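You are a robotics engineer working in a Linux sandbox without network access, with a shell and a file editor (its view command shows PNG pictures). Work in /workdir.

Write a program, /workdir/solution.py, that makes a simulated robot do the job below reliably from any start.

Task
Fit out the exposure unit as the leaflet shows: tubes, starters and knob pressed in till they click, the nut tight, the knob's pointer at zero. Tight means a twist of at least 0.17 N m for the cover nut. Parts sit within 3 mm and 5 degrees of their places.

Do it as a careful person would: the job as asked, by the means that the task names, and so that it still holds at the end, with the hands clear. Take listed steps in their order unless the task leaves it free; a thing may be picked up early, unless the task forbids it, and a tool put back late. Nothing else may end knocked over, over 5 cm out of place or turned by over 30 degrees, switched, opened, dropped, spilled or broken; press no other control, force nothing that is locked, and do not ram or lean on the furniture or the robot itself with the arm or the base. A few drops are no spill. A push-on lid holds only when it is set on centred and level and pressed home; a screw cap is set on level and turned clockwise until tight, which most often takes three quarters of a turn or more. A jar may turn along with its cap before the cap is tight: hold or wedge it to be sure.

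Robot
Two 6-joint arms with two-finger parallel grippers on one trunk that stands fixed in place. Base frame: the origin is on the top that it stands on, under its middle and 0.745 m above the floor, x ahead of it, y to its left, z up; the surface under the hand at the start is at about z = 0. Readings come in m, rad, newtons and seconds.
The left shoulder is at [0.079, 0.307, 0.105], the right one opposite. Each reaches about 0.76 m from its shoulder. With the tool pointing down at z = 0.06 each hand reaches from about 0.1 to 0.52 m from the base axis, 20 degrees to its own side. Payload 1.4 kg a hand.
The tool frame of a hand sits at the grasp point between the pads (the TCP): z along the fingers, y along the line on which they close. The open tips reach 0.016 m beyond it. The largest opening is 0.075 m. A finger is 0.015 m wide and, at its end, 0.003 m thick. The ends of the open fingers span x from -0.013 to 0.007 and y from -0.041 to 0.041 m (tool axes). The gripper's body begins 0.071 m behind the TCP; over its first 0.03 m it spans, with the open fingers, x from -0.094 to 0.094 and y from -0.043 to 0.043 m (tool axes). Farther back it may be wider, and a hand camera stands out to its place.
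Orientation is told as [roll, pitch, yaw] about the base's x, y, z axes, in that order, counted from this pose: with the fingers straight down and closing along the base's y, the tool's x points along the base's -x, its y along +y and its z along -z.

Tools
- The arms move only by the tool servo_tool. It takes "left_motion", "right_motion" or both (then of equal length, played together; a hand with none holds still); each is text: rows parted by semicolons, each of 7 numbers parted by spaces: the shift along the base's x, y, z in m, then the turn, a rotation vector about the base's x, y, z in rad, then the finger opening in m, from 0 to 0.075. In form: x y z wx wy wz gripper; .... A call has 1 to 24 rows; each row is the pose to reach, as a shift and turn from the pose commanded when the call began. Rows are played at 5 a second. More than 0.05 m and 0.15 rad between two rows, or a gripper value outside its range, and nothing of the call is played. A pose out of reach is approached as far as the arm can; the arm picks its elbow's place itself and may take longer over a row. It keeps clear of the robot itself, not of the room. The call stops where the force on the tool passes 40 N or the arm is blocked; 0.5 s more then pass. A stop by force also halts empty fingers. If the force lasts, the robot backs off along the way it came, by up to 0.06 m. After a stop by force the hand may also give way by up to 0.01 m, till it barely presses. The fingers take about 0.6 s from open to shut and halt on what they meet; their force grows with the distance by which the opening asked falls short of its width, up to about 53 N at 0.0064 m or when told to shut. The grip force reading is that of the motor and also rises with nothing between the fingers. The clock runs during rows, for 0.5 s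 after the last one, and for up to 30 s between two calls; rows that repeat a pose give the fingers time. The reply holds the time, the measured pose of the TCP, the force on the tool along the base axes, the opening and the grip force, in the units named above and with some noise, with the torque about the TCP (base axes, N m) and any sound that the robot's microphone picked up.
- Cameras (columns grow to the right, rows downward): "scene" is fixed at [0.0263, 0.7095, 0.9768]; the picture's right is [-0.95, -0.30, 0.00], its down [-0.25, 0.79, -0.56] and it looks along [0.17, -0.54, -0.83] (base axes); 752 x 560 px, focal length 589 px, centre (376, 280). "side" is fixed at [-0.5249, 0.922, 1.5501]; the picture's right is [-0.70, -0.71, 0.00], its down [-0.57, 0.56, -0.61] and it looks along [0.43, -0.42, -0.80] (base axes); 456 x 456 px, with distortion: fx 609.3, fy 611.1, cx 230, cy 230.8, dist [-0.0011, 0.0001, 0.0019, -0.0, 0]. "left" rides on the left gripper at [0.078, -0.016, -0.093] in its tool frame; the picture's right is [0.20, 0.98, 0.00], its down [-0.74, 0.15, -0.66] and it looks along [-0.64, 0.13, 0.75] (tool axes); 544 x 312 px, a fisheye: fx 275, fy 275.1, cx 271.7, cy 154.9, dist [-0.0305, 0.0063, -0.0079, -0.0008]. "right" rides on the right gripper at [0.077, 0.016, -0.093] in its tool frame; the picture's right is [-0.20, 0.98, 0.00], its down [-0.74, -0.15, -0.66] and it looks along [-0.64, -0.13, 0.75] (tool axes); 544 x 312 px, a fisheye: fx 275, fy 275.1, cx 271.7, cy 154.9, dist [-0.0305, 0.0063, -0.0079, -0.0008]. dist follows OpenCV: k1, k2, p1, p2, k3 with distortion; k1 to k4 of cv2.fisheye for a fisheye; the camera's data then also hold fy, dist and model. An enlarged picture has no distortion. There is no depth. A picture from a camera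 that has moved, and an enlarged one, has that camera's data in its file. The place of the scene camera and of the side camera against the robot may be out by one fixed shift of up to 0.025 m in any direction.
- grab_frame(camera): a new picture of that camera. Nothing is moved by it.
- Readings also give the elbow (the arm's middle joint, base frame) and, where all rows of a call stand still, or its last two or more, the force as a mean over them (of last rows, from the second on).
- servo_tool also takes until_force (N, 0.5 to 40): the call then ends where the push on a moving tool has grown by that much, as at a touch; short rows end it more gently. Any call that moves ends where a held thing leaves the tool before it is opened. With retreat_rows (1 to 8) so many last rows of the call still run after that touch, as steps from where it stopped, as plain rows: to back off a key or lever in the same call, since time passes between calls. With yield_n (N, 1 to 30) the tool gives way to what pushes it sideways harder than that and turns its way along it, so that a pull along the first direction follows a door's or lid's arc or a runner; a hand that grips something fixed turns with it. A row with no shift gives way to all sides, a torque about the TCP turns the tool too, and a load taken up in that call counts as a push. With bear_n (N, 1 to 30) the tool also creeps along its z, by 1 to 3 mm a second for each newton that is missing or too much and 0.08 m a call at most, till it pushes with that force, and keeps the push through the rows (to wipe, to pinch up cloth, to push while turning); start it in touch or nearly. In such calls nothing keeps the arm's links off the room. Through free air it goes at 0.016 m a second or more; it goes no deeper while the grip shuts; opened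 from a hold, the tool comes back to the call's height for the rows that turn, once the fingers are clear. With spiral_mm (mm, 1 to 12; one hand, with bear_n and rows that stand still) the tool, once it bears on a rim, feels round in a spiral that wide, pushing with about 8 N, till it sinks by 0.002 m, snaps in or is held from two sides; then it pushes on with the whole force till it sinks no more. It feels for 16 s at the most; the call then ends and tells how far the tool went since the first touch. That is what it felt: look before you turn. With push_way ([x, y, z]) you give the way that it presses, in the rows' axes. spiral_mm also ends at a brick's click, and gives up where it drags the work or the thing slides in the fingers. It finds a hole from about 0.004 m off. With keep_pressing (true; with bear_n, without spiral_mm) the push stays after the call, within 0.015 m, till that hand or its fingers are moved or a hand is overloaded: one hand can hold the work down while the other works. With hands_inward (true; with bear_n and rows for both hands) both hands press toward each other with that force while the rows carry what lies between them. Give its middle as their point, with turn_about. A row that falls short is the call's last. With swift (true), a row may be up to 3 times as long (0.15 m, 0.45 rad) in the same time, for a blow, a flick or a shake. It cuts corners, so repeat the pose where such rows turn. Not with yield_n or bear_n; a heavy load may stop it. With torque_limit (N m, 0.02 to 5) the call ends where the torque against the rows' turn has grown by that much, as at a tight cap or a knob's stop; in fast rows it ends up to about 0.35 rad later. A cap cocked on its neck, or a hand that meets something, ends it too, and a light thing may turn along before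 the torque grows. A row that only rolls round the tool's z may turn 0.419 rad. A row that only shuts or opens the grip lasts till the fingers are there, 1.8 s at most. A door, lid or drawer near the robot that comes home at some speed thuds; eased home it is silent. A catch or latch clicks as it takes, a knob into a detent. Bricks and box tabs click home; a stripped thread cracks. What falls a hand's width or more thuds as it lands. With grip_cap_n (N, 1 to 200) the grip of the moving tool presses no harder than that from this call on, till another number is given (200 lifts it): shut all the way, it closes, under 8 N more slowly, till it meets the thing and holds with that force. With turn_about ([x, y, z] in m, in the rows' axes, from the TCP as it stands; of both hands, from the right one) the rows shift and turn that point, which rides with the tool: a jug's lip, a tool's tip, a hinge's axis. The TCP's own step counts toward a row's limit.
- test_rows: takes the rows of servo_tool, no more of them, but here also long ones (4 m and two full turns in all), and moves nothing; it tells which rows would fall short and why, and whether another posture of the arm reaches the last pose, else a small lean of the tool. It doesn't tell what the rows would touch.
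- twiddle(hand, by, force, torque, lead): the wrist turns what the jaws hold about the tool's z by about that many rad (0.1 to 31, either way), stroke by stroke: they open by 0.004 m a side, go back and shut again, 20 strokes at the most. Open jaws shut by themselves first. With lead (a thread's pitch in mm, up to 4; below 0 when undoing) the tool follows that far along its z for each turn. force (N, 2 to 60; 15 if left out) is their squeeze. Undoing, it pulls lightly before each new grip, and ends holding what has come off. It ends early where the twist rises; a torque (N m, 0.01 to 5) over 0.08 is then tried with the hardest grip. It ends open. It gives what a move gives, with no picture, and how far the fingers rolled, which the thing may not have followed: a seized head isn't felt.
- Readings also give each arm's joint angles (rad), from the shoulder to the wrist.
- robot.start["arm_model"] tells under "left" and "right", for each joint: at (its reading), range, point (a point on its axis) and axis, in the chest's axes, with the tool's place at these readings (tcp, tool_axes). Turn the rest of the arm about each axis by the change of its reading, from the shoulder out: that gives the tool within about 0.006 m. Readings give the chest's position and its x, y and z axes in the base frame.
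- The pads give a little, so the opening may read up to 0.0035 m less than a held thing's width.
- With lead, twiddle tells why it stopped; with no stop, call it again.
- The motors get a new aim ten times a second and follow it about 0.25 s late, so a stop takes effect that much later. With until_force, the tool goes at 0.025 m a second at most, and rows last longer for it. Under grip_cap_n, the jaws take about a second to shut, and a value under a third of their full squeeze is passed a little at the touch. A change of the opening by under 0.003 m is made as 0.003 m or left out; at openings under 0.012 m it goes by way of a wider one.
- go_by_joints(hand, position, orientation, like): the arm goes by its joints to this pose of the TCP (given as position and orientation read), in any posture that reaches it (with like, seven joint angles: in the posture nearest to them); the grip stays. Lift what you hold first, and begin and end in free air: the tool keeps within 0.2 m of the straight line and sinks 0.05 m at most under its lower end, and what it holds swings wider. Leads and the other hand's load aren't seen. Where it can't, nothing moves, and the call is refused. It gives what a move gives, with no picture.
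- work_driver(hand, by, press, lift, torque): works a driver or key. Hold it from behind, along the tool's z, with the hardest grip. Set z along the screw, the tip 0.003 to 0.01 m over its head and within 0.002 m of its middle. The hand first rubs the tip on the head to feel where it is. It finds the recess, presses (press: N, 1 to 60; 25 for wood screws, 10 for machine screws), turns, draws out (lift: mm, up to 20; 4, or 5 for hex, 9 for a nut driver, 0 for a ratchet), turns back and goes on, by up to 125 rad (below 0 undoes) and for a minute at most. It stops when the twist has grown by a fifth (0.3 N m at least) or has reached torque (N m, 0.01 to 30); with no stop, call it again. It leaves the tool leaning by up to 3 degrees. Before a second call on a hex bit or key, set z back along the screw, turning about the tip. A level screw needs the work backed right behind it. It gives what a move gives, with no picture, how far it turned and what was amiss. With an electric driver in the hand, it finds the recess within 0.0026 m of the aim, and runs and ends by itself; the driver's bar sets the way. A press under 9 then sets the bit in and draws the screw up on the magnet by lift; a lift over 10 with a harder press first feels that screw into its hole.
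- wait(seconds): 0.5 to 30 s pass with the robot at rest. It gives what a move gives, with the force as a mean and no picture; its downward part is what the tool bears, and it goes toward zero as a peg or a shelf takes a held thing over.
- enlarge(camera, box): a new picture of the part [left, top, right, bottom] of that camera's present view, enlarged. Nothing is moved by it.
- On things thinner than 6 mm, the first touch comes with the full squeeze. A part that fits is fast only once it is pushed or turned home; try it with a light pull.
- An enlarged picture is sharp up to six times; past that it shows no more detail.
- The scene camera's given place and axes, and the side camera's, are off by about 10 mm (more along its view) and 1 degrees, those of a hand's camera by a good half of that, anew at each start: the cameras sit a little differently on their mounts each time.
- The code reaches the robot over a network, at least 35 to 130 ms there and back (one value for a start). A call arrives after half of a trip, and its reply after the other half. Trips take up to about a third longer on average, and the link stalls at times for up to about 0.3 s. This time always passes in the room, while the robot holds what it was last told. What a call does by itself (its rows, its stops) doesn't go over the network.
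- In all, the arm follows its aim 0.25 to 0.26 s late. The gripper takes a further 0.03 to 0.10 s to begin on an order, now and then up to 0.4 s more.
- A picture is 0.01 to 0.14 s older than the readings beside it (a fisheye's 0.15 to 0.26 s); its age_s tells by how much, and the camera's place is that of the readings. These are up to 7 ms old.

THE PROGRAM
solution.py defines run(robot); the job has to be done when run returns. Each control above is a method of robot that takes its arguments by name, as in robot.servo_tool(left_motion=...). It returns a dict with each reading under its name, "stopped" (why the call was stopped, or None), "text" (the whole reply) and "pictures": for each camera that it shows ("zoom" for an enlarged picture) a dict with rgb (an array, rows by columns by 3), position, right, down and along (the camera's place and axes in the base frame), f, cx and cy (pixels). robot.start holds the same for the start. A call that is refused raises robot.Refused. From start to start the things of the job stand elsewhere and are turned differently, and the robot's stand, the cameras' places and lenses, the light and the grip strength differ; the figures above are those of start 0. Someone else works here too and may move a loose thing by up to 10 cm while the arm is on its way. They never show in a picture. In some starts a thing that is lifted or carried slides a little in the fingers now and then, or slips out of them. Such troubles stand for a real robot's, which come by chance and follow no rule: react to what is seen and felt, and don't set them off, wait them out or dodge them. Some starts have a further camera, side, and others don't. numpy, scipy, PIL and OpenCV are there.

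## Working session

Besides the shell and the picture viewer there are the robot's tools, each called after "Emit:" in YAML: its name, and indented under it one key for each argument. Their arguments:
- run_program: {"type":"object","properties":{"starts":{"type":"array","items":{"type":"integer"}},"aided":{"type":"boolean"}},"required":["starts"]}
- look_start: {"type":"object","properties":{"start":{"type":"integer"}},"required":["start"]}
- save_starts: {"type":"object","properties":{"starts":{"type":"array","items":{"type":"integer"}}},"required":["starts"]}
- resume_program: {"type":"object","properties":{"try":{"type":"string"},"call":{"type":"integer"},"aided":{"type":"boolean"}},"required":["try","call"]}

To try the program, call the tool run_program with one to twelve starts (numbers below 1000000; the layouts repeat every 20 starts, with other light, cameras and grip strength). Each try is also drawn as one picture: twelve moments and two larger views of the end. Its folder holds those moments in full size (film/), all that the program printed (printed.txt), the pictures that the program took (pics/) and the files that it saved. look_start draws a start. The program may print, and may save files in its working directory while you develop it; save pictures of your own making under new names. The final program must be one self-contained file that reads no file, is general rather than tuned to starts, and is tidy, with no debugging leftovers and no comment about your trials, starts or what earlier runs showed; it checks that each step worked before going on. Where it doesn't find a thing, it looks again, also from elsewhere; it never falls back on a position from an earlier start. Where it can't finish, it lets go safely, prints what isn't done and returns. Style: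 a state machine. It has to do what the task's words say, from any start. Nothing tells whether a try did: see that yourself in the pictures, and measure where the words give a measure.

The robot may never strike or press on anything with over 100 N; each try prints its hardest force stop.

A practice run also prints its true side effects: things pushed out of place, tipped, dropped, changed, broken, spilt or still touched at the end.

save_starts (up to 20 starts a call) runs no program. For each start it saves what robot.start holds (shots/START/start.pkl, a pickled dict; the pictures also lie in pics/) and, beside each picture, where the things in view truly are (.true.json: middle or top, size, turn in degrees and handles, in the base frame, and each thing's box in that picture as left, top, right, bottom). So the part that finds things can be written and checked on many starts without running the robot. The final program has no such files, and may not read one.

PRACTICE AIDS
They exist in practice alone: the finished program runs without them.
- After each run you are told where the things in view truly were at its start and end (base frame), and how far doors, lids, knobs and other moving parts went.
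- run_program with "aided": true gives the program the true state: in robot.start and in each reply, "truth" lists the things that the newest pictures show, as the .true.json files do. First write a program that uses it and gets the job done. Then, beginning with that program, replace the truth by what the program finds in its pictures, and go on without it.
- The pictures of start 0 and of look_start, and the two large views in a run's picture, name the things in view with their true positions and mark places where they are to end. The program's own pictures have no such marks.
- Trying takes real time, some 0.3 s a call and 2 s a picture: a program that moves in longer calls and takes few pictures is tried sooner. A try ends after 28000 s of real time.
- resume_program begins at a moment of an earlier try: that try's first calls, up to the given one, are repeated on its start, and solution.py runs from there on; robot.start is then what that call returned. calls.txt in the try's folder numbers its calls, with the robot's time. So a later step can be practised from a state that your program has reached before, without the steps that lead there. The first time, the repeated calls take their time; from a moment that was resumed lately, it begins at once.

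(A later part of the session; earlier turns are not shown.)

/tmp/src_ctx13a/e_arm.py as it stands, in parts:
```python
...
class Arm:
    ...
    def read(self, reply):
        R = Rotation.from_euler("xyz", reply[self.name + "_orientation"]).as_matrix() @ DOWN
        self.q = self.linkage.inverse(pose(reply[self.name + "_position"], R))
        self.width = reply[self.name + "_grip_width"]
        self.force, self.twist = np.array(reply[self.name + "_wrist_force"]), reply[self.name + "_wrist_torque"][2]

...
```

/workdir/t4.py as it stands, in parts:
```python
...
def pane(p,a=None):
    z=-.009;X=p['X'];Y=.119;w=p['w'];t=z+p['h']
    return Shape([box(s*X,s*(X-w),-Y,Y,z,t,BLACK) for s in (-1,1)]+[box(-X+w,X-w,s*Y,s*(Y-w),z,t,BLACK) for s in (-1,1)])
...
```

```bash
cd /workdir; cat > e_tmp.py <<'EOF'
from ed import *
s=open('/workdir/src/a_base.py').read()
head='''"""Fits out the exposure unit in the leaflet's order: reflector, tubes, starters, timer cover, nut, knob, pane.

The hand cameras find the unit and the parts by fitting models of them to the edges in the pictures, and the same fits
tell each arm where it truly is. A planner picks arm and grip for each part, and puts the part down in between where one
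grip will not do. The job itself is the state machine `Job` at the end of this file:

    set_up -> survey -> choose -> fetch -> seat -> [press] -> release -> [tighten | dial] -> check -> [inspect] -> choose
                                  fetch -> shift -> choose                                        choose -> finish
    any setback -> recover -> take_bearings -> survey
"""

'''
open('/workdir/src/a_base.py','w').write(head+s)
EOF
python3 e_tmp.py; ./build.sh; awk 'length>140{print FILENAME":"FNR": "$0}' src/[a-h]_*.py; ./build.sh /dev/null; pkill -f m1.py; cat /tmp/m1_kn.txt | tail -3
```

```text
2116 solution.py
src/c_models.py:136:     Shape(rounds=[(0, 0, 0.00785, 0, -0.098, 0.098, VIOLET), (0, 0, 0.00785, 0, -0.106, -0.098, STEEL), (0, 0, 0.00785, 0, 0.098, 0.106, STEEL)]),
src/c_models.py:143:     Shape(rounds=[(0, 0, 0.01065, 0, -0.017, 0.0027, WHITE), (0, 0, 0.01065, 0, 0.0027, 0.0096, GREEN), (0, 0, 0.01065, 0, 0.0096, 0.017, WHITE)]),
src/c_models.py:169:     [(0.012, 0, combine(spins(2), grips([(*middle + along * np.cross(across, EZ)[:2], 0.003 + abs(tilt) * 7e-5)], across, -EZ, [tilt], 0.006)))
src/c_models.py:179: TUBE_REST = Shape([box(-0.18, -0.04, y0, y1, 0, top, BLACK) for y0, y1, top in ((0.255, 0.395, 0.004), (0.255, 0.265, 0.018), (0.385, 0.395, 0.018))])
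src/f_search.py:142:     kept, turned_over = (Fit([view], NUT.shape, option, spread(0.002, 2), others, widths=(5, 3, 1.5, 1)) for option in (T, T @ pose(0.005 * EZ, DOWN)))
src/g_skills.py:5: ATTITUDES = combine(spins(24), np.array([pose(R=DOWN @ rot((a * DEG, b * DEG, 0))) for a in range(-30, 31, 15) for b in range(-30, 31, 15)]))
src/g_skills.py:396:         ring = [moved(seat, (0.003 * np.cos(a), 0.003 * np.sin(a), kind.drop), turn * np.sin(2.5 * a) * EZ) for a in np.linspace(0, 4 * np.pi, 17)]
src/h_job.py:66:             arm = self.look_at((*place, 0.01), 0.25 if kind and kind.small else 0.3, roll=CHANCE.uniform(-1.5, 1.5) if again or self.setbacks else None)
2273 solution.py
12 knob at base [ 131. -251.   18.] yaw 81 up 1 cost 15.4
12 knob at base [ 132. -363.   18.] yaw 81 up 1 cost 19.4
knob 0 of 80
```

Emit:
run_program:
  starts: [104,108,111,101,102,103,105,110,113,117,116,106]
  aided: true

```text
start 104: the program ran to its end; ended at 1623 s after 726 calls; force stops 0; side effects: none; picture: runs/023_start104/film.png
truly, at the start (base frame, m): reflector middle [0.538, -0.217, 0.021], turned -93.0 degrees; timer cover middle [0.195, 0.077, 0.022], turned 178.0 degrees; framed pane middle [0.462, 0.486, 0.018], turned -90.0 degrees; cover nut middle [0.213, -0.055, 0.017], turned 100.0 degrees; timer knob middle [0.186, -0.244, 0.018], turned -122.0 degrees; ultraviolet tube middle [0.216, 0.475, 0.028], turned -90.0 degrees; lamp starter middle [0.287, -0.071, 0.02], turned -155.0 degrees; ultraviolet tube middle [0.252, 0.475, 0.028], turned -90.0 degrees; lamp starter middle [0.316, -0.118, 0.02], turned -179.0 degrees; ultraviolet tube middle [0.288, 0.475, 0.028], turned -90.0 degrees; lamp starter middle [0.291, -0.198, 0.02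], turned -44.0 degrees; ultraviolet tube middle [0.324, 0.475, 0.028], turned -90.0 degrees; lamp starter middle [0.344, -0.288, 0.02], turned -38.0 degrees; tube rest middle [0.27, 0.475, 0.018], turned -90.0 degrees; exposure unit middle [0.38, 0.15, 0.042], turned -90.0 degrees; exposure unit job board middle [0.47, 0.15, 0.005], turned -90.0 degrees
truly, at the end (base frame, m): reflector middle [0.379, 0.19, 0.027], turned 90.0 degrees; timer cover middle [0.379, 0.028, 0.069], turned -90.0 degrees; framed pane middle [0.38, 0.19, 0.065], turned -90.0 degrees; cover nut middle [0.38, 0.028, 0.072], turned 82.0 degrees; timer knob middle [0.323, 0.028, 0.073], turned -91.0 degrees; ultraviolet tube middle [0.447, 0.191, 0.037], turned 90.0 degrees; lamp starter middle [0.356, 0.028, 0.035], turned -176.0 degrees; ultraviolet tube middle [0.313, 0.191, 0.037], turned 90.0 degrees; lamp starter middle [0.311, 0.028, 0.035], turned -164.0 degrees; ultraviolet tube middle [0.409, 0.191, 0.037], turned 90.0 degrees; lamp starter middle [0.404, 0.028, 0.035], turned -179.0 degrees; ultraviolet tube middle [0.351, 0.191, 0.037], turned 90.0 degrees; lamp starter middle [0.449, 0.028, 0.035], turned -178.0 degrees; tube rest middle [0.27, 0.475, 0.018], turned -90.0 degrees; exposure unit middle [0.38, 0.15, 0.042], turned -90.0 degrees; exposure unit job board middle [0.47, 0.15, 0.005], turned -90.0 degrees
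The exposure unit is fitted out.
calls 726 t 1623 cpu 235 mem 325

start 108: the program ran to its end; ended at 2340 s after 1049 calls; force stops 0; side effects: none; picture: runs/023_start108/film.png
truly, at the start (base frame, m): reflector middle [0.467, -0.283, 0.021], turned -108.0 degrees; timer cover middle [0.44, -0.067, 0.022], turned -90.0 degrees; framed pane middle [0.544, 0.534, 0.018], turned -121.0 degrees; cover nut middle [0.188, -0.075, 0.017], turned 163.0 degrees; timer knob middle [0.235, -0.225, 0.018], turned -160.0 degrees; ultraviolet tube middle [0.216, 0.475, 0.028], turned -90.0 degrees; lamp starter middle [0.289, -0.071, 0.02], turned 163.0 degrees; ultraviolet tube middle [0.252, 0.475, 0.028], turned -90.0 degrees; lamp starter middle [0.295, -0.179, 0.027], turned -90.0 degrees; ultraviolet tube middle [0.288, 0.475, 0.028], turned -90.0 degrees; lamp starter middle [0.295, -0.233, 0.027], turned -90.0 degrees; ultraviolet tube middle [0.324, 0.475, 0.028], turned -90.0 degrees; lamp starter middle [0.253, -0.292, 0.02], turned -46.0 degrees; tube rest middle [0.27, 0.475, 0.018], turned -90.0 degrees; exposure unit middle [0.38, 0.15, 0.042], turned -90.0 degrees; exposure unit job board middle [0.47, 0.15, 0.005], turned -90.0 degrees
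truly, at the end (base frame, m): reflector middle [0.379, 0.192, 0.027], turned -90.0 degrees; timer cover middle [0.379, 0.029, 0.069], turned -90.0 degrees; framed pane middle [0.381, 0.191, 0.065], turned -90.0 degrees; cover nut middle [0.38, 0.028, 0.072], turned -158.0 degrees; timer knob middle [0.323, 0.029, 0.073], turned -91.0 degrees; ultraviolet tube middle [0.409, 0.191, 0.037], turned 90.0 degrees; lamp starter middle [0.404, 0.028, 0.035], turned -167.0 degrees; ultraviolet tube middle [0.313, 0.191, 0.037], turned 90.0 degrees; lamp starter middle [0.356, 0.028, 0.035], turned -180.0 degrees; ultraviolet tube middle [0.447, 0.191, 0.037], turned 90.0 degrees; lamp starter middle [0.311, 0.028, 0.035], turned 179.0 degrees; ultraviolet tube middle [0.351, 0.191, 0.037], turned 90.0 degrees; lamp starter middle [0.449, 0.028, 0.035], turned -105.0 degrees; tube rest middle [0.27, 0.475, 0.018], turned -90.0 degrees; exposure unit middle [0.38, 0.15, 0.042], turned -90.0 degrees; exposure unit job board middle [0.47, 0.15, 0.005], turned -90.0 degrees
Setback: the left arm was stopped: stopped in row 6 (left hand): the held thing left the tool; the commanded pose is now the measured one.
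Setback: no nut was found.
Setback: the nut is not where it was.
Setback: the nut is not where it was.
Setback: no way was found to grip the nut.
Setback: no nut was found.
Setback: the nut is not where it was.
Setback: no nut was found.
The exposure unit is fitted out.
calls 1049 t 2340 cpu 295 mem 192

start 111: the program ran to its end; ended at 1660 s after 719 calls; force stops 0; side effects: none; picture: runs/023_start111/film.png
truly, at the start (base frame, m): reflector middle [0.523, -0.155, 0.021], turned 17.0 degrees; timer cover middle [0.44, 0.033, 0.022], turned -90.0 degrees; framed pane middle [0.549, 0.613, 0.018], turned 90.0 degrees; cover nut middle [0.209, -0.027, 0.017], turned 65.0 degrees; timer knob middle [0.235, -0.159, 0.018], turned 100.0 degrees; ultraviolet tube middle [0.216, 0.575, 0.028], turned -90.0 degrees; lamp starter middle [0.266, 0.048, 0.02], turned -16.0 degrees; ultraviolet tube middle [0.252, 0.575, 0.028], turned -90.0 degrees; lamp starter middle [0.339, -0.087, 0.02], turned 0.0 degrees; ultraviolet tube middle [0.288, 0.575, 0.028], turned -90.0 degrees; lamp starter middle [0.295, -0.133, 0.027], turned -90.0 degrees; ultraviolet tube middle [0.324, 0.575, 0.028], turned -90.0 degrees; lamp starter middle [0.329, -0.19, 0.02], turned -154.0 degrees; exposure unit middle [0.38, 0.25, 0.042], turned -90.0 degrees; exposure unit job board middle [0.47, 0.25, 0.005], turned -90.0 degrees; exposure unit leaflet middle [0.651, 0.25, 0.142], turned -90.0 degrees
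truly, at the end (base frame, m): reflector middle [0.38, 0.292, 0.027], turned -90.0 degrees; timer cover middle [0.38, 0.129, 0.069], turned -90.0 degrees; framed pane middle [0.38, 0.291, 0.065], turned 90.0 degrees; cover nut middle [0.38, 0.128, 0.072], turned 169.0 degrees; timer knob middle [0.324, 0.129, 0.073], turned -88.0 degrees; ultraviolet tube middle [0.313, 0.291, 0.037], turned 90.0 degrees; lamp starter middle [0.404, 0.128, 0.035], turned 176.0 degrees; ultraviolet tube middle [0.351, 0.291, 0.037], turned 90.0 degrees; lamp starter middle [0.449, 0.128, 0.035], turned -73.0 degrees; ultraviolet tube middle [0.409, 0.291, 0.037], turned -90.0 degrees; lamp starter middle [0.356, 0.128, 0.035], turned -15.0 degrees; ultraviolet tube middle [0.447, 0.291, 0.037], turned -90.0 degrees; lamp starter middle [0.311, 0.128, 0.035], turned -61.0 degrees; tube rest middle [0.268, 0.575, 0.018], turned -90.0 degrees; exposure unit middle [0.38, 0.25, 0.042], turned -90.0 degrees; exposure unit job board middle [0.47, 0.25, 0.005], turned -90.0 degrees
The exposure unit is fitted out.
calls 719 t 1660 cpu 235 mem 327

start 101: the program ran to its end; ended at 1807 s after 756 calls; force stops 0; side effects: none; picture: runs/023_start101/film.png
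truly, at the start (base frame, m): reflector middle [0.429, -0.336, 0.021], turned -45.0 degrees; timer cover middle [0.39, -0.117, 0.022], turned -90.0 degrees; framed pane middle [0.431, 0.502, 0.018], turned 103.0 degrees; cover nut middle [0.183, -0.128, 0.017], turned 113.0 degrees; timer knob middle [0.194, -0.299, 0.018], turned 32.0 degrees; ultraviolet tube middle [0.166, 0.425, 0.028], turned -90.0 degrees; lamp starter middle [0.241, -0.098, 0.02], turned -138.0 degrees; ultraviolet tube middle [0.202, 0.425, 0.028], turned -90.0 degrees; lamp starter middle [0.228, -0.16, 0.02], turned -176.0 degrees; ultraviolet tube middle [0.238, 0.425, 0.028], turned -90.0 degrees; lamp starter middle [0.262, -0.282, 0.02], turned -164.0 degrees; ultraviolet tube middle [0.274, 0.425, 0.028], turned -90.0 degrees; lamp starter middle [0.232, -0.398, 0.011], turned -100.0 degrees; tube rest middle [0.22, 0.425, 0.018], turned -90.0 degrees; exposure unit middle [0.33, 0.1, 0.042], turned -90.0 degrees; exposure unit job board middle [0.42, 0.1, 0.005], turned -90.0 degrees
truly, at the end (base frame, m): reflector middle [0.329, 0.142, 0.027], turned 90.0 degrees; timer cover middle [0.33, -0.022, 0.069], turned -90.0 degrees; framed pane middle [0.33, 0.14, 0.065], turned -90.0 degrees; cover nut middle [0.33, -0.022, 0.072], turned 67.0 degrees; timer knob middle [0.274, -0.022, 0.073], turned -89.0 degrees; ultraviolet tube middle [0.397, 0.141, 0.037], turned 90.0 degrees; ultraviolet tube middle [0.263, 0.141, 0.037], turned 90.0 degrees; lamp starter middle [0.399, -0.022, 0.035], turned -168.0 degrees; ultraviolet tube middle [0.359, 0.141, 0.037], turned 90.0 degrees; lamp starter middle [0.306, -0.022, 0.035], turned 170.0 degrees; ultraviolet tube middle [0.301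, 0.141, 0.037], turned 90.0 degrees; lamp starter middle [0.354, -0.022, 0.035], turned 13.0 degrees; tube rest middle [0.22, 0.425, 0.018], turned -90.0 degrees; exposure unit middle [0.33, 0.1, 0.042], turned -90.0 degrees; exposure unit job board middle [0.42, 0.1, 0.005], turned -90.0 degrees
Setback: the starter is not where it was.
The exposure unit is fitted out.
calls 756 t 1807 cpu 259 mem 198

start 102: the program ran to its end; ended at 1786 s after 782 calls; force stops 0; side effects: none; picture: runs/023_start102/film.png
truly, at the start (base frame, m): reflector middle [0.468, -0.276, 0.021], turned -20.0 degrees; timer cover middle [0.44, -0.067, 0.022], turned -90.0 degrees; framed pane middle [0.541, 0.527, 0.018], turned -58.0 degrees; cover nut middle [0.195, -0.081, 0.017], turned 61.0 degrees; timer knob middle [0.194, -0.234, 0.018], turned 126.0 degrees; ultraviolet tube middle [0.216, 0.475, 0.028], turned -90.0 degrees; lamp starter middle [0.27, -0.079, 0.02], turned -108.0 degrees; ultraviolet tube middle [0.252, 0.475, 0.028], turned -90.0 degrees; lamp starter middle [0.277, -0.17, 0.02], turned -109.0 degrees; ultraviolet tube middle [0.288, 0.475, 0.028], turned -90.0 degrees; lamp starter middle [0.321, -0.233, 0.02], turned -64.0 degrees; ultraviolet tube middle [0.324, 0.475, 0.028], turned -90.0 degrees; lamp starter middle [0.321, -0.407, 0.011], turned -67.0 degrees; tube rest middle [0.27, 0.475, 0.018], turned -90.0 degrees; exposure unit middle [0.38, 0.15, 0.042], turned -90.0 degrees; exposure unit job board middle [0.47, 0.15, 0.005], turned -90.0 degrees
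truly, at the end (base frame, m): reflector middle [0.379, 0.192, 0.027], turned -90.0 degrees; timer cover middle [0.379, 0.028, 0.069], turned -91.0 degrees; framed pane middle [0.38, 0.192, 0.065], turned -90.0 degrees; cover nut middle [0.38, 0.028, 0.072], turned 31.0 degrees; timer knob middle [0.323, 0.029, 0.073], turned -90.0 degrees; ultraviolet tube middle [0.409, 0.191, 0.037], turned 90.0 degrees; lamp starter middle [0.404, 0.028, 0.035], turned -163.0 degrees; ultraviolet tube middle [0.313, 0.191, 0.037], turned 90.0 degrees; lamp starter middle [0.356, 0.028, 0.035], turned -167.0 degrees; ultraviolet tube middle [0.447, 0.191, 0.037], turned 90.0 degrees; lamp starter middle [0.311, 0.028, 0.035], turned -179.0 degrees; ultraviolet tube middle [0.351, 0.191, 0.037], turned 90.0 degrees; lamp starter middle [0.449, 0.028, 0.035], turned -48.0 degrees; tube rest middle [0.269, 0.475, 0.018], turned -90.0 degrees; exposure unit middle [0.38, 0.15, 0.042], turned -90.0 degrees; exposure unit job board middle [0.47, 0.15, 0.005], turned -90.0 degrees
The exposure unit is fitted out.
calls 782 t 1786 cpu 258 mem 329

start 103: the program ran to its end; ended at 1151 s after 531 calls; force stops 0; side effects: none; picture: runs/023_start103/film.png
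truly, at the start (base frame, m): reflector middle [0.45, -0.155, 0.021], turned -54.0 degrees; timer cover middle [0.44, 0.033, 0.022], turned -90.0 degrees; framed pane middle [0.503, 0.646, 0.018], turned -69.0 degrees; cover nut middle [0.169, -0.039, 0.011], turned 85.0 degrees; timer knob middle [0.24, -0.166, 0.018], turned -173.0 degrees; ultraviolet tube middle [0.216, 0.575, 0.028], turned -90.0 degrees; lamp starter middle [0.274, 0.048, 0.02], turned 152.0 degrees; ultraviolet tube middle [0.252, 0.575, 0.028], turned -90.0 degrees; lamp starter middle [0.295, -0.079, 0.027], turned -90.0 degrees; ultraviolet tube middle [0.288, 0.575, 0.028], turned -90.0 degrees; lamp starter middle [0.295, -0.133, 0.027], turned -90.0 degrees; ultraviolet tube middle [0.324, 0.575, 0.028], turned -90.0 degrees; lamp starter middle [0.285, -0.196, 0.02], turned 49.0 degrees; exposure unit middle [0.38, 0.25, 0.042], turned -90.0 degrees; exposure unit job board middle [0.47, 0.25, 0.005], turned -90.0 degrees; exposure unit leaflet middle [0.651, 0.25, 0.142], turned -90.0 degrees
truly, at the end (base frame, m): reflector middle [0.379, 0.291, 0.027], turned -90.0 degrees; timer cover middle [0.38, 0.127, 0.069], turned -90.0 degrees; framed pane middle [0.503, 0.646, 0.018], turned -69.0 degrees; cover nut middle [0.323, -0.072, 0.017], turned 26.0 degrees; timer knob middle [0.24, -0.166, 0.018], turned -173.0 degrees; ultraviolet tube middle [0.313, 0.291, 0.037], turned 90.0 degrees; lamp starter middle [0.404, 0.128, 0.035], turned 177.0 degrees; ultraviolet tube middle [0.447, 0.291, 0.037], turned -90.0 degrees; lamp starter middle [0.311, 0.128, 0.035], turned -45.0 degrees; ultraviolet tube middle [0.409, 0.291, 0.037], turned 90.0 degrees; lamp starter middle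 [0.356, 0.128, 0.035], turned -60.0 degrees; ultraviolet tube middle [0.351, 0.291, 0.037], turned 90.0 degrees; lamp starter middle [0.449, 0.128, 0.035], turned -46.0 degrees; tube rest middle [0.27, 0.575, 0.018], turned -90.0 degrees; exposure unit middle [0.38, 0.25, 0.042], turned -90.0 degrees; exposure unit job board middle [0.47, 0.25, 0.005], turned -90.0 degrees
Setback: the right arm was stopped: stopped in row 21 (right hand): the held thing left the tool; the commanded pose is now the measured one.
Setback: no way was found to grip the nut.
Setback: no way was found to grip the nut.
Setback: no way was found to grip the nut.
Setback: no way was found to grip the nut.
Setback: no way was found to grip the nut.
Setback: no way was found to grip the nut.
Setback: no way was found to grip the nut.
Setback: no way was found to grip the nut.
Setback: no way was found to grip the nut.
Not fitted: nut (1), knob (1), pane (1)
calls 531 t 1151 cpu 212 mem 191

start 105: the program ran to its end; ended at 1745 s after 766 calls; force stops 0; side effects: none; picture: runs/023_start105/film.png
truly, at the start (base frame, m): reflector middle [0.465, -0.142, 0.021], turned -15.0 degrees; timer cover middle [0.44, 0.033, 0.022], turned -90.0 degrees; framed pane middle [0.534, 0.647, 0.018], turned -106.0 degrees; cover nut middle [0.165, -0.05, 0.011], turned 75.0 degrees; timer knob middle [0.235, -0.125, 0.018], turned -160.0 degrees; ultraviolet tube middle [0.216, 0.575, 0.028], turned -90.0 degrees; lamp starter middle [0.256, 0.057, 0.02], turned -159.0 degrees; ultraviolet tube middle [0.252, 0.575, 0.028], turned -90.0 degrees; lamp starter middle [0.297, -0.001, 0.02], turned -59.0 degrees; ultraviolet tube middle [0.288, 0.575, 0.028], turned -90.0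 degrees; lamp starter middle [0.307, -0.155, 0.02], turned 14.0 degrees; ultraviolet tube middle [0.324, 0.575, 0.028], turned -90.0 degrees; lamp starter middle [0.28, -0.202, 0.02], turned -108.0 degrees; exposure unit middle [0.38, 0.25, 0.042], turned -90.0 degrees; exposure unit job board middle [0.47, 0.25, 0.005], turned -90.0 degrees; exposure unit leaflet middle [0.651, 0.25, 0.142], turned -90.0 degrees
truly, at the end (base frame, m): reflector middle [0.38, 0.29, 0.027], turned -90.0 degrees; timer cover middle [0.381, 0.127, 0.069], turned -90.0 degrees; framed pane middle [0.38, 0.291, 0.065], turned -90.0 degrees; cover nut middle [0.381, 0.128, 0.072], turned -23.0 degrees; timer knob middle [0.325, 0.127, 0.073], turned -88.0 degrees; ultraviolet tube middle [0.41, 0.291, 0.037], turned 90.0 degrees; lamp starter middle [0.312, 0.128, 0.035], turned 178.0 degrees; ultraviolet tube middle [0.448, 0.291, 0.037], turned 90.0 degrees; lamp starter middle [0.405, 0.128, 0.035], turned 163.0 degrees; ultraviolet tube middle [0.314, 0.291, 0.037], turned 90.0 degrees; ultraviolet tube middle [0.352, 0.291, 0.037], turned -90.0 degrees; tube rest middle [0.27, 0.575, 0.018], turned -90.0 degrees; exposure unit middle [0.381, 0.25, 0.042], turned -90.0 degrees; exposure unit job board middle [0.47, 0.25, 0.005], turned -90.0 degrees
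The exposure unit is fitted out.
calls 766 t 1745 cpu 250 mem 327

start 110: the program ran to its end; ended at 1405 s after 631 calls; force stops 0; side effects: none; picture: runs/023_start110/film.png
truly, at the start (base frame, m): reflector middle [0.491, -0.319, 0.021], turned 90.0 degrees; timer cover middle [0.44, -0.167, 0.022], turned -90.0 degrees; framed pane middle [0.508, 0.469, 0.018], turned -59.0 degrees; cover nut middle [0.227, -0.163, 0.017], turned 156.0 degrees; timer knob middle [0.223, -0.31, 0.018], turned 108.0 degrees; ultraviolet tube middle [0.216, 0.375, 0.028], turned -90.0 degrees; lamp starter middle [0.252, -0.233, 0.02], turned -23.0 degrees; ultraviolet tube middle [0.252, 0.375, 0.028], turned -90.0 degrees; lamp starter middle [0.295, -0.279, 0.027], turned -90.0 degrees; ultraviolet tube middle [0.288, 0.375, 0.028], turned -90.0 degrees; lamp starter middle [0.295, -0.333, 0.027], turned -90.0 degrees; ultraviolet tube middle [0.324, 0.375, 0.028], turned -90.0 degrees; lamp starter middle [0.264, -0.403, 0.02], turned 31.0 degrees; tube rest middle [0.27, 0.375, 0.018], turned -90.0 degrees; exposure unit middle [0.38, 0.05, 0.042], turned -90.0 degrees; exposure unit job board middle [0.47, 0.05, 0.005], turned -90.0 degrees
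truly, at the end (base frame, m): reflector middle [0.381, 0.093, 0.027], turned -90.0 degrees; timer cover middle [0.38, -0.072, 0.069], turned -90.0 degrees; framed pane middle [0.381, 0.091, 0.065], turned -90.0 degrees; cover nut middle [0.38, -0.072, 0.072], turned 51.0 degrees; timer knob middle [0.324, -0.072, 0.073], turned -89.0 degrees; ultraviolet tube middle [0.409, 0.091, 0.037], turned 90.0 degrees; lamp starter middle [0.449, -0.072, 0.035], turned -178.0 degrees; ultraviolet tube middle [0.351, 0.091, 0.037], turned 90.0 degrees; lamp starter middle [0.311, -0.072, 0.035], turned -151.0 degrees; ultraviolet tube middle [0.313, 0.091, 0.037], turned 90.0 degrees; lamp starter middle [0.356, -0.072, 0.035], turned -134.0 degrees; ultraviolet tube middle [0.447, 0.091, 0.037], turned 90.0 degrees; lamp starter middle [0.404, -0.072, 0.035], turned -168.0 degrees; tube rest middle [0.27, 0.375, 0.018], turned -90.0 degrees; exposure unit middle [0.38, 0.05, 0.042], turned -90.0 degrees
The exposure unit is fitted out.
calls 631 t 1405 cpu 191 mem 206

start 113: the program crashed; ended at 912 s after 396 calls; force stops 0; side effects: uv starter0 is still touched; picture: runs/023_start113/film.png
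truly, at the start (base frame, m): reflector middle [0.485, -0.279, 0.021], turned -179.0 degrees; timer cover middle [0.39, -0.117, 0.022], turned -90.0 degrees; framed pane middle [0.471, 0.472, 0.018], turned -14.0 degrees; cover nut middle [0.155, -0.224, 0.017], turned -178.0 degrees; timer knob middle [0.152, -0.275, 0.018], turned 80.0 degrees; ultraviolet tube middle [0.166, 0.425, 0.028], turned -90.0 degrees; lamp starter middle [0.201, -0.137, 0.02], turned -141.0 degrees; ultraviolet tube middle [0.202, 0.425, 0.028], turned -90.0 degrees; lamp starter middle [0.254, -0.182, 0.02], turned 72.0 degrees; ultraviolet tube middle [0.238, 0.425, 0.028], turned -90.0 degrees; lamp starter middle [0.207, -0.336, 0.02], turned 12.0 degrees; ultraviolet tube middle [0.274, 0.425, 0.028], turned -90.0 degrees; lamp starter middle [0.28, -0.362, 0.02], turned -164.0 degrees; tube rest middle [0.22, 0.425, 0.018], turned -90.0 degrees; exposure unit middle [0.33, 0.1, 0.042], turned -90.0 degrees; exposure unit job board middle [0.42, 0.1, 0.005], turned -90.0 degrees
truly, at the end (base frame, m): reflector middle [0.341, 0.15, 0.027], turned -86.0 degrees; timer cover middle [0.39, -0.117, 0.022], turned -90.0 degrees; framed pane middle [0.471, 0.472, 0.018], turned -14.0 degrees; cover nut middle [0.155, -0.224, 0.017], turned -178.0 degrees; timer knob middle [0.152, -0.275, 0.018], turned 80.0 degrees; ultraviolet tube middle [0.371, 0.151, 0.037], turned 94.0 degrees; lamp starter middle [0.436, 0.014, 0.07], turned -172.0 degrees; ultraviolet tube middle [0.409, 0.154, 0.037], turned 94.0 degrees; lamp starter middle [0.285, -0.019, 0.035], turned -163.0 degrees; ultraviolet tube middle [0.275, 0.144, 0.037], turned 94.0 degrees; lamp starter middle [0.207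, -0.336, 0.02], turned 12.0 degrees; ultraviolet tube middle [0.313, 0.147, 0.037], turned 94.0 degrees; lamp starter middle [0.33, -0.015, 0.035], turned 179.0 degrees; exposure unit job board middle [0.42, 0.1, 0.005], turned -90.0 degrees; exposure unit middle [0.345, 0.108, 0.042], turned -86.0 degrees; tube rest middle [0.221, 0.425, 0.018], turned -90.0 degrees
t the tool; the commanded pose is now the measured one.
  r = _umath_linalg.det(a, signature=signature)
Traceback (most recent call last):
  File "solution.py", line 2271, in run
    job = Job(spy); job.run(job.set_up)
                    ~~~~~~~^^^^^^^^^^^^
  File "solution.py", line 1914, in run
    state = state()
  File "solution.py", line 2233, in g
    try: r = f(self)
             ~^^^^^^
  File "solution.py", line 2012, in seat
    height = self.insert(self.move, 3 * attempt)
  File "solution.py", line 1812, in insert
    arm.home_in(poses[0] @ inv(arm.grip), apply(poses[0], kind.shape.lo[2] * EZ), tolerance)
    ~~~~~~~~~~~^^^^^^^^^^^^^^^^^^^^^^^^^^^^^^^^^^^^^^^^^^^^^^^^^^^^^^^^^^^^^^^^^^^^^^^^^^^^^
  File "solution.py", line 2162, in home_in
    n0 = STATE['n']; e0 = lever(point - T[:3, 3]) @ gap(T, self.tool); w = _home(self, T, point, tol, **kw)
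                                                                           ~~~~~^^^^^^^^^^^^^^^^^^^^^^^^^^^
  File "solution.py", line 1025, in home_in
    self.go(self.links_for(T), 0.03)
    ~~~~~~~^^^^^^^^^^^^^^^^^^^^^^^^^
  File "solution.py", line 985, in go
    return self.follow(self.paced([self.links, links], speed))
                       ~~~~~~~~~~^^^^^^^^^^^^^^^^^^^^^^^^^^^^
  File "solution.py", line 958, in paced
    turns = Rotation.from_matrix(T[1:, :3, :3] @ np.swapaxes(T[:-1, :3, :3], 1, 2)).magnitude()
            ~~~~~~~~~~~~~~~~~~~~^^^^^^^^^^^^^^^^^^^^^^^^^^^^^^^^^^^^^^^^^^^^^^^^^^^
  File "scipy/spatial/transform/_rotation.pyx", line 1159, in scipy.spatial.transform._rotation.Rotation.from_matrix
numpy.linalg.LinAlgError: SVD did not converge

start 117: the program ran to its end; ended at 1526 s after 677 calls; force stops 0; side effects: none; picture: runs/023_start117/film.png
truly, at the start (base frame, m): reflector middle [0.485, -0.187, 0.021], turned 145.0 degrees; timer cover middle [0.44, 0.033, 0.022], turned -90.0 degrees; framed pane middle [0.462, 0.586, 0.018], turned -90.0 degrees; cover nut middle [0.195, -0.09, 0.017], turned 92.0 degrees; timer knob middle [0.241, -0.135, 0.018], turned -67.0 degrees; ultraviolet tube middle [0.216, 0.575, 0.028], turned -90.0 degrees; lamp starter middle [0.298, -0.038, 0.02], turned -143.0 degrees; ultraviolet tube middle [0.252, 0.575, 0.028], turned -90.0 degrees; lamp starter middle [0.295, -0.079, 0.027], turned -90.0 degrees; ultraviolet tube middle [0.288, 0.575, 0.028], turned -90.0 degrees; lamp starter middle [0.311, -0.149, 0.02], turned 44.0 degrees; ultraviolet tube middle [0.324, 0.575, 0.028], turned -90.0 degrees; lamp starter middle [0.323, -0.19, 0.02], turned -5.0 degrees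; exposure unit middle [0.38, 0.25, 0.042], turned -90.0 degrees; exposure unit job board middle [0.47, 0.25, 0.005], turned -90.0 degrees; exposure unit leaflet middle [0.651, 0.25, 0.142], turned -90.0 degrees
truly, at the end (base frame, m): reflector middle [0.38, 0.292, 0.027], turned 90.0 degrees; timer cover middle [0.38, 0.129, 0.069], turned -90.0 degrees; framed pane middle [0.381, 0.292, 0.065], turned -90.0 degrees; cover nut middle [0.38, 0.128, 0.072], turned 126.0 degrees; timer knob middle [0.324, 0.128, 0.073], turned -91.0 degrees; ultraviolet tube middle [0.409, 0.291, 0.037], turned -90.0 degrees; lamp starter middle [0.356, 0.128, 0.035], turned -12.0 degrees; ultraviolet tube middle [0.313, 0.291, 0.037], turned 90.0 degrees; lamp starter middle [0.311, 0.128, 0.035], turned -45.0 degrees; ultraviolet tube middle [0.351, 0.291, 0.037], turned -90.0 degrees; lamp starter middle [0.404, 0.128, 0.035], turned -77.0 degrees; ultraviolet tube middle [0.447, 0.291, 0.037], turned 90.0 degrees; lamp starter middle [0.449, 0.128, 0.035], turned -89.0 degrees; tube rest middle [0.269, 0.575, 0.018], turned -90.0 degrees; exposure unit middle [0.38, 0.25, 0.042], turned -90.0 degrees; exposure unit job board middle [0.47, 0.25, 0.005], turned -90.0 degrees
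The exposure unit is fitted out.
calls 677 t 1526 cpu 197 mem 325

start 116: the program ran to its end; ended at 1810 s after 798 calls; force stops 0; side effects: none; picture: runs/023_start116/film.png
truly, at the start (base frame, m): reflector middle [0.483, -0.2, 0.021], turned 92.0 degrees; timer cover middle [0.44, 0.033, 0.022], turned -90.0 degrees; framed pane middle [0.515, 0.61, 0.018], turned -91.0 degrees; cover nut middle [0.216, -0.03, 0.017], turned -113.0 degrees; timer knob middle [0.208, -0.139, 0.018], turned 5.0 degrees; ultraviolet tube middle [0.216, 0.575, 0.028], turned -90.0 degrees; lamp starter middle [0.268, 0.006, 0.02], turned -144.0 degrees; ultraviolet tube middle [0.252, 0.575, 0.028], turned -90.0 degrees; lamp starter middle [0.295, -0.079, 0.027], turned -90.0 degrees; ultraviolet tube middle [0.288, 0.575, 0.028], turned -90.0 degrees; lamp starter middle [0.302, -0.117, 0.02], turned -149.0 degrees; ultraviolet tube middle [0.324, 0.575, 0.028], turned -90.0 degrees; lamp starter middle [0.288, -0.171, 0.02], turned 43.0 degrees; exposure unit middle [0.38, 0.25, 0.042], turned -90.0 degrees; exposure unit job board middle [0.47, 0.25, 0.005], turned -90.0 degrees; exposure unit leaflet middle [0.651, 0.25, 0.142], turned -90.0 degrees
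truly, at the end (base frame, m): reflector middle [0.379, 0.29, 0.027], turned 90.0 degrees; timer cover middle [0.381, 0.127, 0.069], turned -90.0 degrees; framed pane middle [0.38, 0.29, 0.065], turned -90.0 degrees; cover nut middle [0.381, 0.128, 0.072], turned 129.0 degrees; timer knob middle [0.325, 0.127, 0.073], turned -90.0 degrees; ultraviolet tube middle [0.352, 0.291, 0.037], turned 90.0 degrees; ultraviolet tube middle [0.448, 0.291, 0.037], turned 90.0 degrees; lamp starter middle [0.312, 0.128, 0.035], turned -29.0 degrees; ultraviolet tube middle [0.41, 0.291, 0.037], turned 90.0 degrees; lamp starter middle [0.405, 0.128, 0.035], turned -178.0 degrees; ultraviolet tube middle [0.314, 0.291, 0.037], turned 90.0 degrees; lamp starter middle [0.45, 0.128, 0.035], turned -90.0 degrees; tube rest middle [0.27, 0.575, 0.018], turned -90.0 degrees; exposure unit middle [0.381, 0.25, 0.042], turned -90.0 degrees; exposure unit job board middle [0.47, 0.25, 0.005], turned -90.0 degrees
Setback: the starter is not where it was.
Setback: no way was found to grip the timer cover.
Setback: the left arm was stopped: stopped in row 6 (left hand): the held thing left the tool; the commanded pose is now the measured one.
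The exposure unit is fitted out.
calls 798 t 1810 cpu 259 mem 408

start 106: the program ran to its end; ended at 1563 s after 676 calls; force stops 0; side effects: none; picture: runs/023_start106/film.png
truly, at the start (base frame, m): reflector middle [0.452, -0.167, 0.021], turned 54.0 degrees; timer cover middle [0.39, 0.033, 0.022], turned -90.0 degrees; framed pane middle [0.439, 0.615, 0.018], turned -4.0 degrees; cover nut middle [0.158, -0.027, 0.017], turned -172.0 degrees; timer knob middle [0.185, -0.125, 0.018], turned -160.0 degrees; ultraviolet tube middle [0.166, 0.575, 0.028], turned -90.0 degrees; lamp starter middle [0.251, 0.037, 0.02], turned 136.0 degrees; ultraviolet tube middle [0.202, 0.575, 0.028], turned -90.0 degrees; lamp starter middle [0.278, -0.057, 0.02], turned 72.0 degrees; ultraviolet tube middle [0.238, 0.575, 0.028], turned -90.0 degrees; lamp starter middle [0.253, -0.191, 0.02], turned 88.0 degrees; ultraviolet tube middle [0.274, 0.575, 0.028], turned -90.0 degrees; lamp starter middle [0.201, -0.292, 0.011], turned -87.0 degrees; exposure unit job board middle [0.42, 0.25, 0.005], turned -90.0 degrees; exposure unit middle [0.33, 0.25, 0.042], turned -90.0 degrees; exposure unit leaflet middle [0.601, 0.25, 0.142], turned -90.0 degrees
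truly, at the end (base frame, m): reflector middle [0.33, 0.292, 0.027], turned -90.0 degrees; timer cover middle [0.329, 0.129, 0.069], turned -90.0 degrees; framed pane middle [0.329, 0.291, 0.065], turned -90.0 degrees; cover nut middle [0.33, 0.128, 0.072], turned -160.0 degrees; timer knob middle [0.273, 0.129, 0.073], turned -89.0 degrees; ultraviolet tube middle [0.397, 0.291, 0.037], turned 90.0 degrees; ultraviolet tube middle [0.301, 0.291, 0.037], turned 90.0 degrees; lamp starter middle [0.354, 0.128, 0.035], turned -114.0 degrees; ultraviolet tube middle [0.359, 0.291, 0.037], turned 90.0 degrees; lamp starter middle [0.306, 0.128, 0.035], turned -27.0 degrees; ultraviolet tube middle [0.263, 0.291, 0.037], turned 90.0 degrees; lamp starter middle [0.261, 0.128, 0.035], turned -115.0 degrees; tube rest middle [0.219, 0.575, 0.018], turned -90.0 degrees; exposure unit middle [0.33, 0.25, 0.042], turned -90.0 degrees; exposure unit job board middle [0.42, 0.25, 0.005], turned -90.0 degrees; exposure unit leaflet middle [0.601, 0.25, 0.142], turned -90.0 degrees
The exposure unit is fitted out.
calls 676 t 1563 cpu 233 mem 325
```

```bash
cd /workdir
grep -v "  fit\|fingers\|slide" runs/023_start113/log.txt | awk '/starter/{f=1} f' | grep -n "" | sed -n '1,400p' | awk -F: '$1>0' | grep "STATE\|TROUBLE\|TEXT\|HOLD\|GROPE\|PUSH\|home\|SITS" | tail -75 | cut -c1-230
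```

```text
111:[237]   TEXT servo_tool {} None ['heard: snap']
112:[237]   PUSH 12 (-0.2 -3.6 0.5)(-1.1 0.0 -0.2) F [ 0.6 -3.2 13.8]
113:[238]   PUSH 18 (-0.1 -3.4 0.3)(-1.2 0.0 -0.3) F [ 0.1 -3.2 18.4]
114:[239]   PUSH 0 (0.3 -3.0 1.0)(-1.3 -0.0 -0.1) F [-0.1 -1.3  2.9]
115:[239] STATE release t 562 cpu 103
116:[242] STATE check t 567 cpu 103
117:[244]   SITS True tube truth-est (0.0 -0.0 0.3) yaw 90.0 tilt 9
119:[244] STATE inspect t 567 cpu 104
121:[249]   SITS True tube truth-est (-0.0 -0.0 0.3) yaw 90.0 tilt 1
122:[251]   SITS True tube truth-est (0.0 -0.0 0.3) yaw 90.0 tilt 7
123:[253]   SITS True tube truth-est (-0.0 -0.0 0.3) yaw 90.0 tilt 0
124:[253] STATE choose t 575 cpu 107
125:[253] STATE fetch t 575 cpu 120 starter right cost 7.6 (-76.9 -283.6 10.6) -> (-77.1 -228.5 18.2) grip (-7.9 0.0 17.6) z [-0.1608  0.6084 -0.7771]
126:[264]   home right (0.0 -2.4 0.6)(-0.0 0.0 -1.0) -> (0.1 -0.2 -0.3)(0.6 0.3 -1.2) in 2
127:[267]   HOLD  grip (0.9 -0.1 0.3)(-0.3 -0.3 0.0) truth-est (-0.4 -0.8 -0.3) yaw 71.0 tilt 90
128:[267] STATE shift t 621 cpu 124
129:[274]   GROPE  F [ 1.7 -1.4  0.9]
130:[277] STATE choose t 646 cpu 125
131:[277] STATE fetch t 646 cpu 125 starter right cost 0.1 (-76.4 -227.6 17.0) -> (-69.0 -122.0 25.5) grip (-2.5 0.0 18.7) z [ 0.2756  0.     -0.9613]
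132:[285]   home right (-0.1 1.3 0.2)(-0.2 -0.1 -0.3) -> (-0.1 1.3 0.2)(-0.2 -0.1 -0.3) in 0
133:[288]   HOLD (-5.6 -111.5 36.4)(-1.4 0.0 -0.0) grip (-0.8 -0.1 -0.7)(-0.2 0.0 -0.0) truth-est (1.6 -2.5 0.1) yaw -62.0 tilt 1
134:[288] STATE seat t 668 cpu 128
135:[293]   HOLD (1.0 -0.8 43.6)(-0.0 -2.2 0.0) grip (-2.2 0.1 0.1)(-0.1 2.2 0.0) truth-est (-1.0 -0.2 0.9) yaw -167.0 tilt 1
136:[295]   HOLD (0.9 0.4 14.5)(6.0 12.6 -0.0) grip (-1.6 0.1 0.1)(0.0 -0.1 0.0) truth-est (0.1 -0.4 1.0) yaw -166.0 tilt 13
137:[295]   home right (0.2 -0.7 -2.0)(-0.2 -2.2 -0.7) -> (0.2 -0.7 -2.0)(-0.2 -2.2 -0.7) in 0
138:[297]   GROPE (-0.1 0.6 0.1)(0.2 -0.1 0.0) F [0.8 0.1 5.3]
139:[297] STATE press t 697 cpu 132
140:[298]   TEXT servo_tool {} None ['heard: snap']
141:[298]   PUSH 12 (-0.0 0.8 -0.0)(0.3 -0.3 0.0) F [-0.6  0.1 18.2]
142:[299]   PUSH 18 (-0.8 0.1 -0.6)(0.2 -0.3 0.0) F [-0.1 -0.8 24.6]
143:[300]   PUSH 0 (0.0 0.4 -0.9)(0.2 -0.3 0.0) F [0.3 1.4 4.7]
144:[300] STATE release t 702 cpu 132
145:[303] STATE check t 708 cpu 132
146:[305]   SITS True starter truth-est (0.0 0.0 0.5) yaw -167.0 tilt 0
148:[305] STATE choose t 708 cpu 133
149:[305] STATE fetch t 708 cpu 142 starter right cost 8.8 (-48.9 -460.6 10.6) -> (-2.5 -366.3 18.2) grip (-9.5 0.0 15.5) z [ 0.6639 -0.444  -0.6018]
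150:[314]   home right (0.6 -0.5 1.6)(-0.1 -0.3 -0.1) -> (0.4 -1.1 0.3)(0.0 -0.2 0.3) in 1
151:[317]   HOLD  grip (0.1 0.0 -0.8)(0.2 0.2 -0.0) truth-est (2.6 -1.8 -0.9) yaw -162.0 tilt 91
152:[317] STATE shift t 738 cpu 144
153:[323]   GROPE  F [-0.6 -0.7  3.8]
154:[326] STATE choose t 759 cpu 145
155:[326] STATE fetch t 759 cpu 146 starter right cost 0.1 (-2.3 -367.4 17.0) -> (-24.0 -122.0 25.5) grip (2.5 0.0 18.7) z [ 0.2756 -0.     -0.9613]
156:[337]   home right (0.1 -1.5 0.4)(0.1 0.1 -0.3) -> (1.2 0.7 0.2)(-0.0 0.3 0.3) in 4
157:[340]   HOLD (20.9 -245.8 36.3)(1.1 0.9 -0.0) grip (0.4 -0.0 -0.6)(-0.1 0.9 0.0) truth-est (1.1 -0.2 0.2) yaw 140.0 tilt 0
158:[340] STATE seat t 781 cpu 149
159:[344]   HOLD (0.9 -2.1 39.2)(-0.8 -2.3 0.0) grip (1.6 -0.2 -0.1)(-0.3 -1.6 0.0) truth-est (-0.9 0.1 0.3) yaw 174.0 tilt 1
160:[346]   HOLD (-0.3 0.0 12.8)(0.6 -11.1 0.0) grip (1.1 -0.0 -0.4)(0.3 -0.7 -0.0) truth-est (-0.7 -0.0 0.7) yaw 174.0 tilt 11
161:[346]   home right (0.0 -0.2 -0.1)(-0.6 -0.9 0.3) -> (0.0 -0.2 -0.1)(-0.6 -0.9 0.3) in 0
162:[348]   GROPE (1.3 -0.3 0.4)(0.0 -0.2 0.0) F [-0.7  0.9  5.9]
163:[348] STATE press t 807 cpu 153
164:[349]   TEXT servo_tool {} None ['heard: snap']
165:[349]   PUSH 12 (0.8 -0.3 -0.7)(0.0 -0.1 0.0) F [-1.7 -1.7 16.5]
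166:[350]   PUSH 18 (0.6 -0.3 -0.8)(-0.0 -0.3 0.0) F [-1.4 -1.1 21.9]
167:[351]   PUSH 0 (0.9 -0.5 -0.8)(-0.0 0.0 -0.0) F [-1.3 -1.4  4.4]
168:[351] STATE release t 812 cpu 153
169:[354] STATE check t 818 cpu 153
170:[356]   SITS True starter truth-est (-0.0 0.0 0.5) yaw 175.0 tilt 0
172:[356] STATE choose t 818 cpu 155
173:[356] STATE fetch t 818 cpu 162 starter right cost 8.6 (-130.5 -237.9 10.6) -> (-134.3 -188.8 19.1) grip (-10.1 0.0 14.3) z [ 0.7605  0.2439 -0.6018]
174:[365]   home right (0.4 1.0 0.1)(0.1 -0.1 -0.1) -> (0.4 1.0 0.1)(0.1 -0.1 -0.1) in 0
175:[368]   HOLD  grip (-0.2 -0.0 -0.4)(0.0 0.2 -0.0) truth-est (0.9 0.4 -1.1) yaw -143.0 tilt 90
176:[368] STATE shift t 849 cpu 165
177:[374]   GROPE  F [-1.2 -1.5  2.7]
178:[377] STATE choose t 873 cpu 167
179:[377] STATE fetch t 873 cpu 167 starter right cost 0.1 (-133.8 -188.0 17.0) -> (24.0 -122.0 25.5) grip (-2.5 0.0 18.7) z [ 0.2756  0.     -0.9613]
180:[384]   home right (0.9 0.5 -0.0)(-0.1 0.2 0.1) -> (0.9 0.5 -0.0)(-0.1 0.2 0.1) in 0
181:[387]   HOLD (-160.8 -66.4 37.0)(0.9 -1.1 -0.0) grip (-2.1 -0.1 0.4)(-0.4 0.9 -0.0) truth-est (-0.2 -1.6 0.5) yaw -172.0 tilt 1
182:[387] STATE seat t 890 cpu 171
183:[392]   HOLD (-2.3 0.9 45.3)(-0.3 0.4 -0.0) grip (-1.9 0.2 0.1)(-0.0 0.5 0.0) truth-est (-0.7 0.1 1.2) yaw 171.0 tilt 1
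184:[394]   HOLD (14.8 0.7 11.0)(4.8 -38.4 0.0) grip (-11.8 -0.0 12.4)(-0.0 49.2 -0.0) truth-est (-15.8 0.3 3.5) yaw 172.0 tilt 13
185:[396] TROUBLE LinAlgError('SVD did not converge')
193:    arm.home_in(poses[0] @ inv(arm.grip), apply(poses[0], kind.shape.lo[2] * EZ), tolerance)
195:  File "solution.py", line 2162, in home_in
196:    n0 = STATE['n']; e0 = lever(point - T[:3, 3]) @ gap(T, self.tool); w = _home(self, T, point, tol, **kw)
198:  File "solution.py", line 1025, in home_in
```

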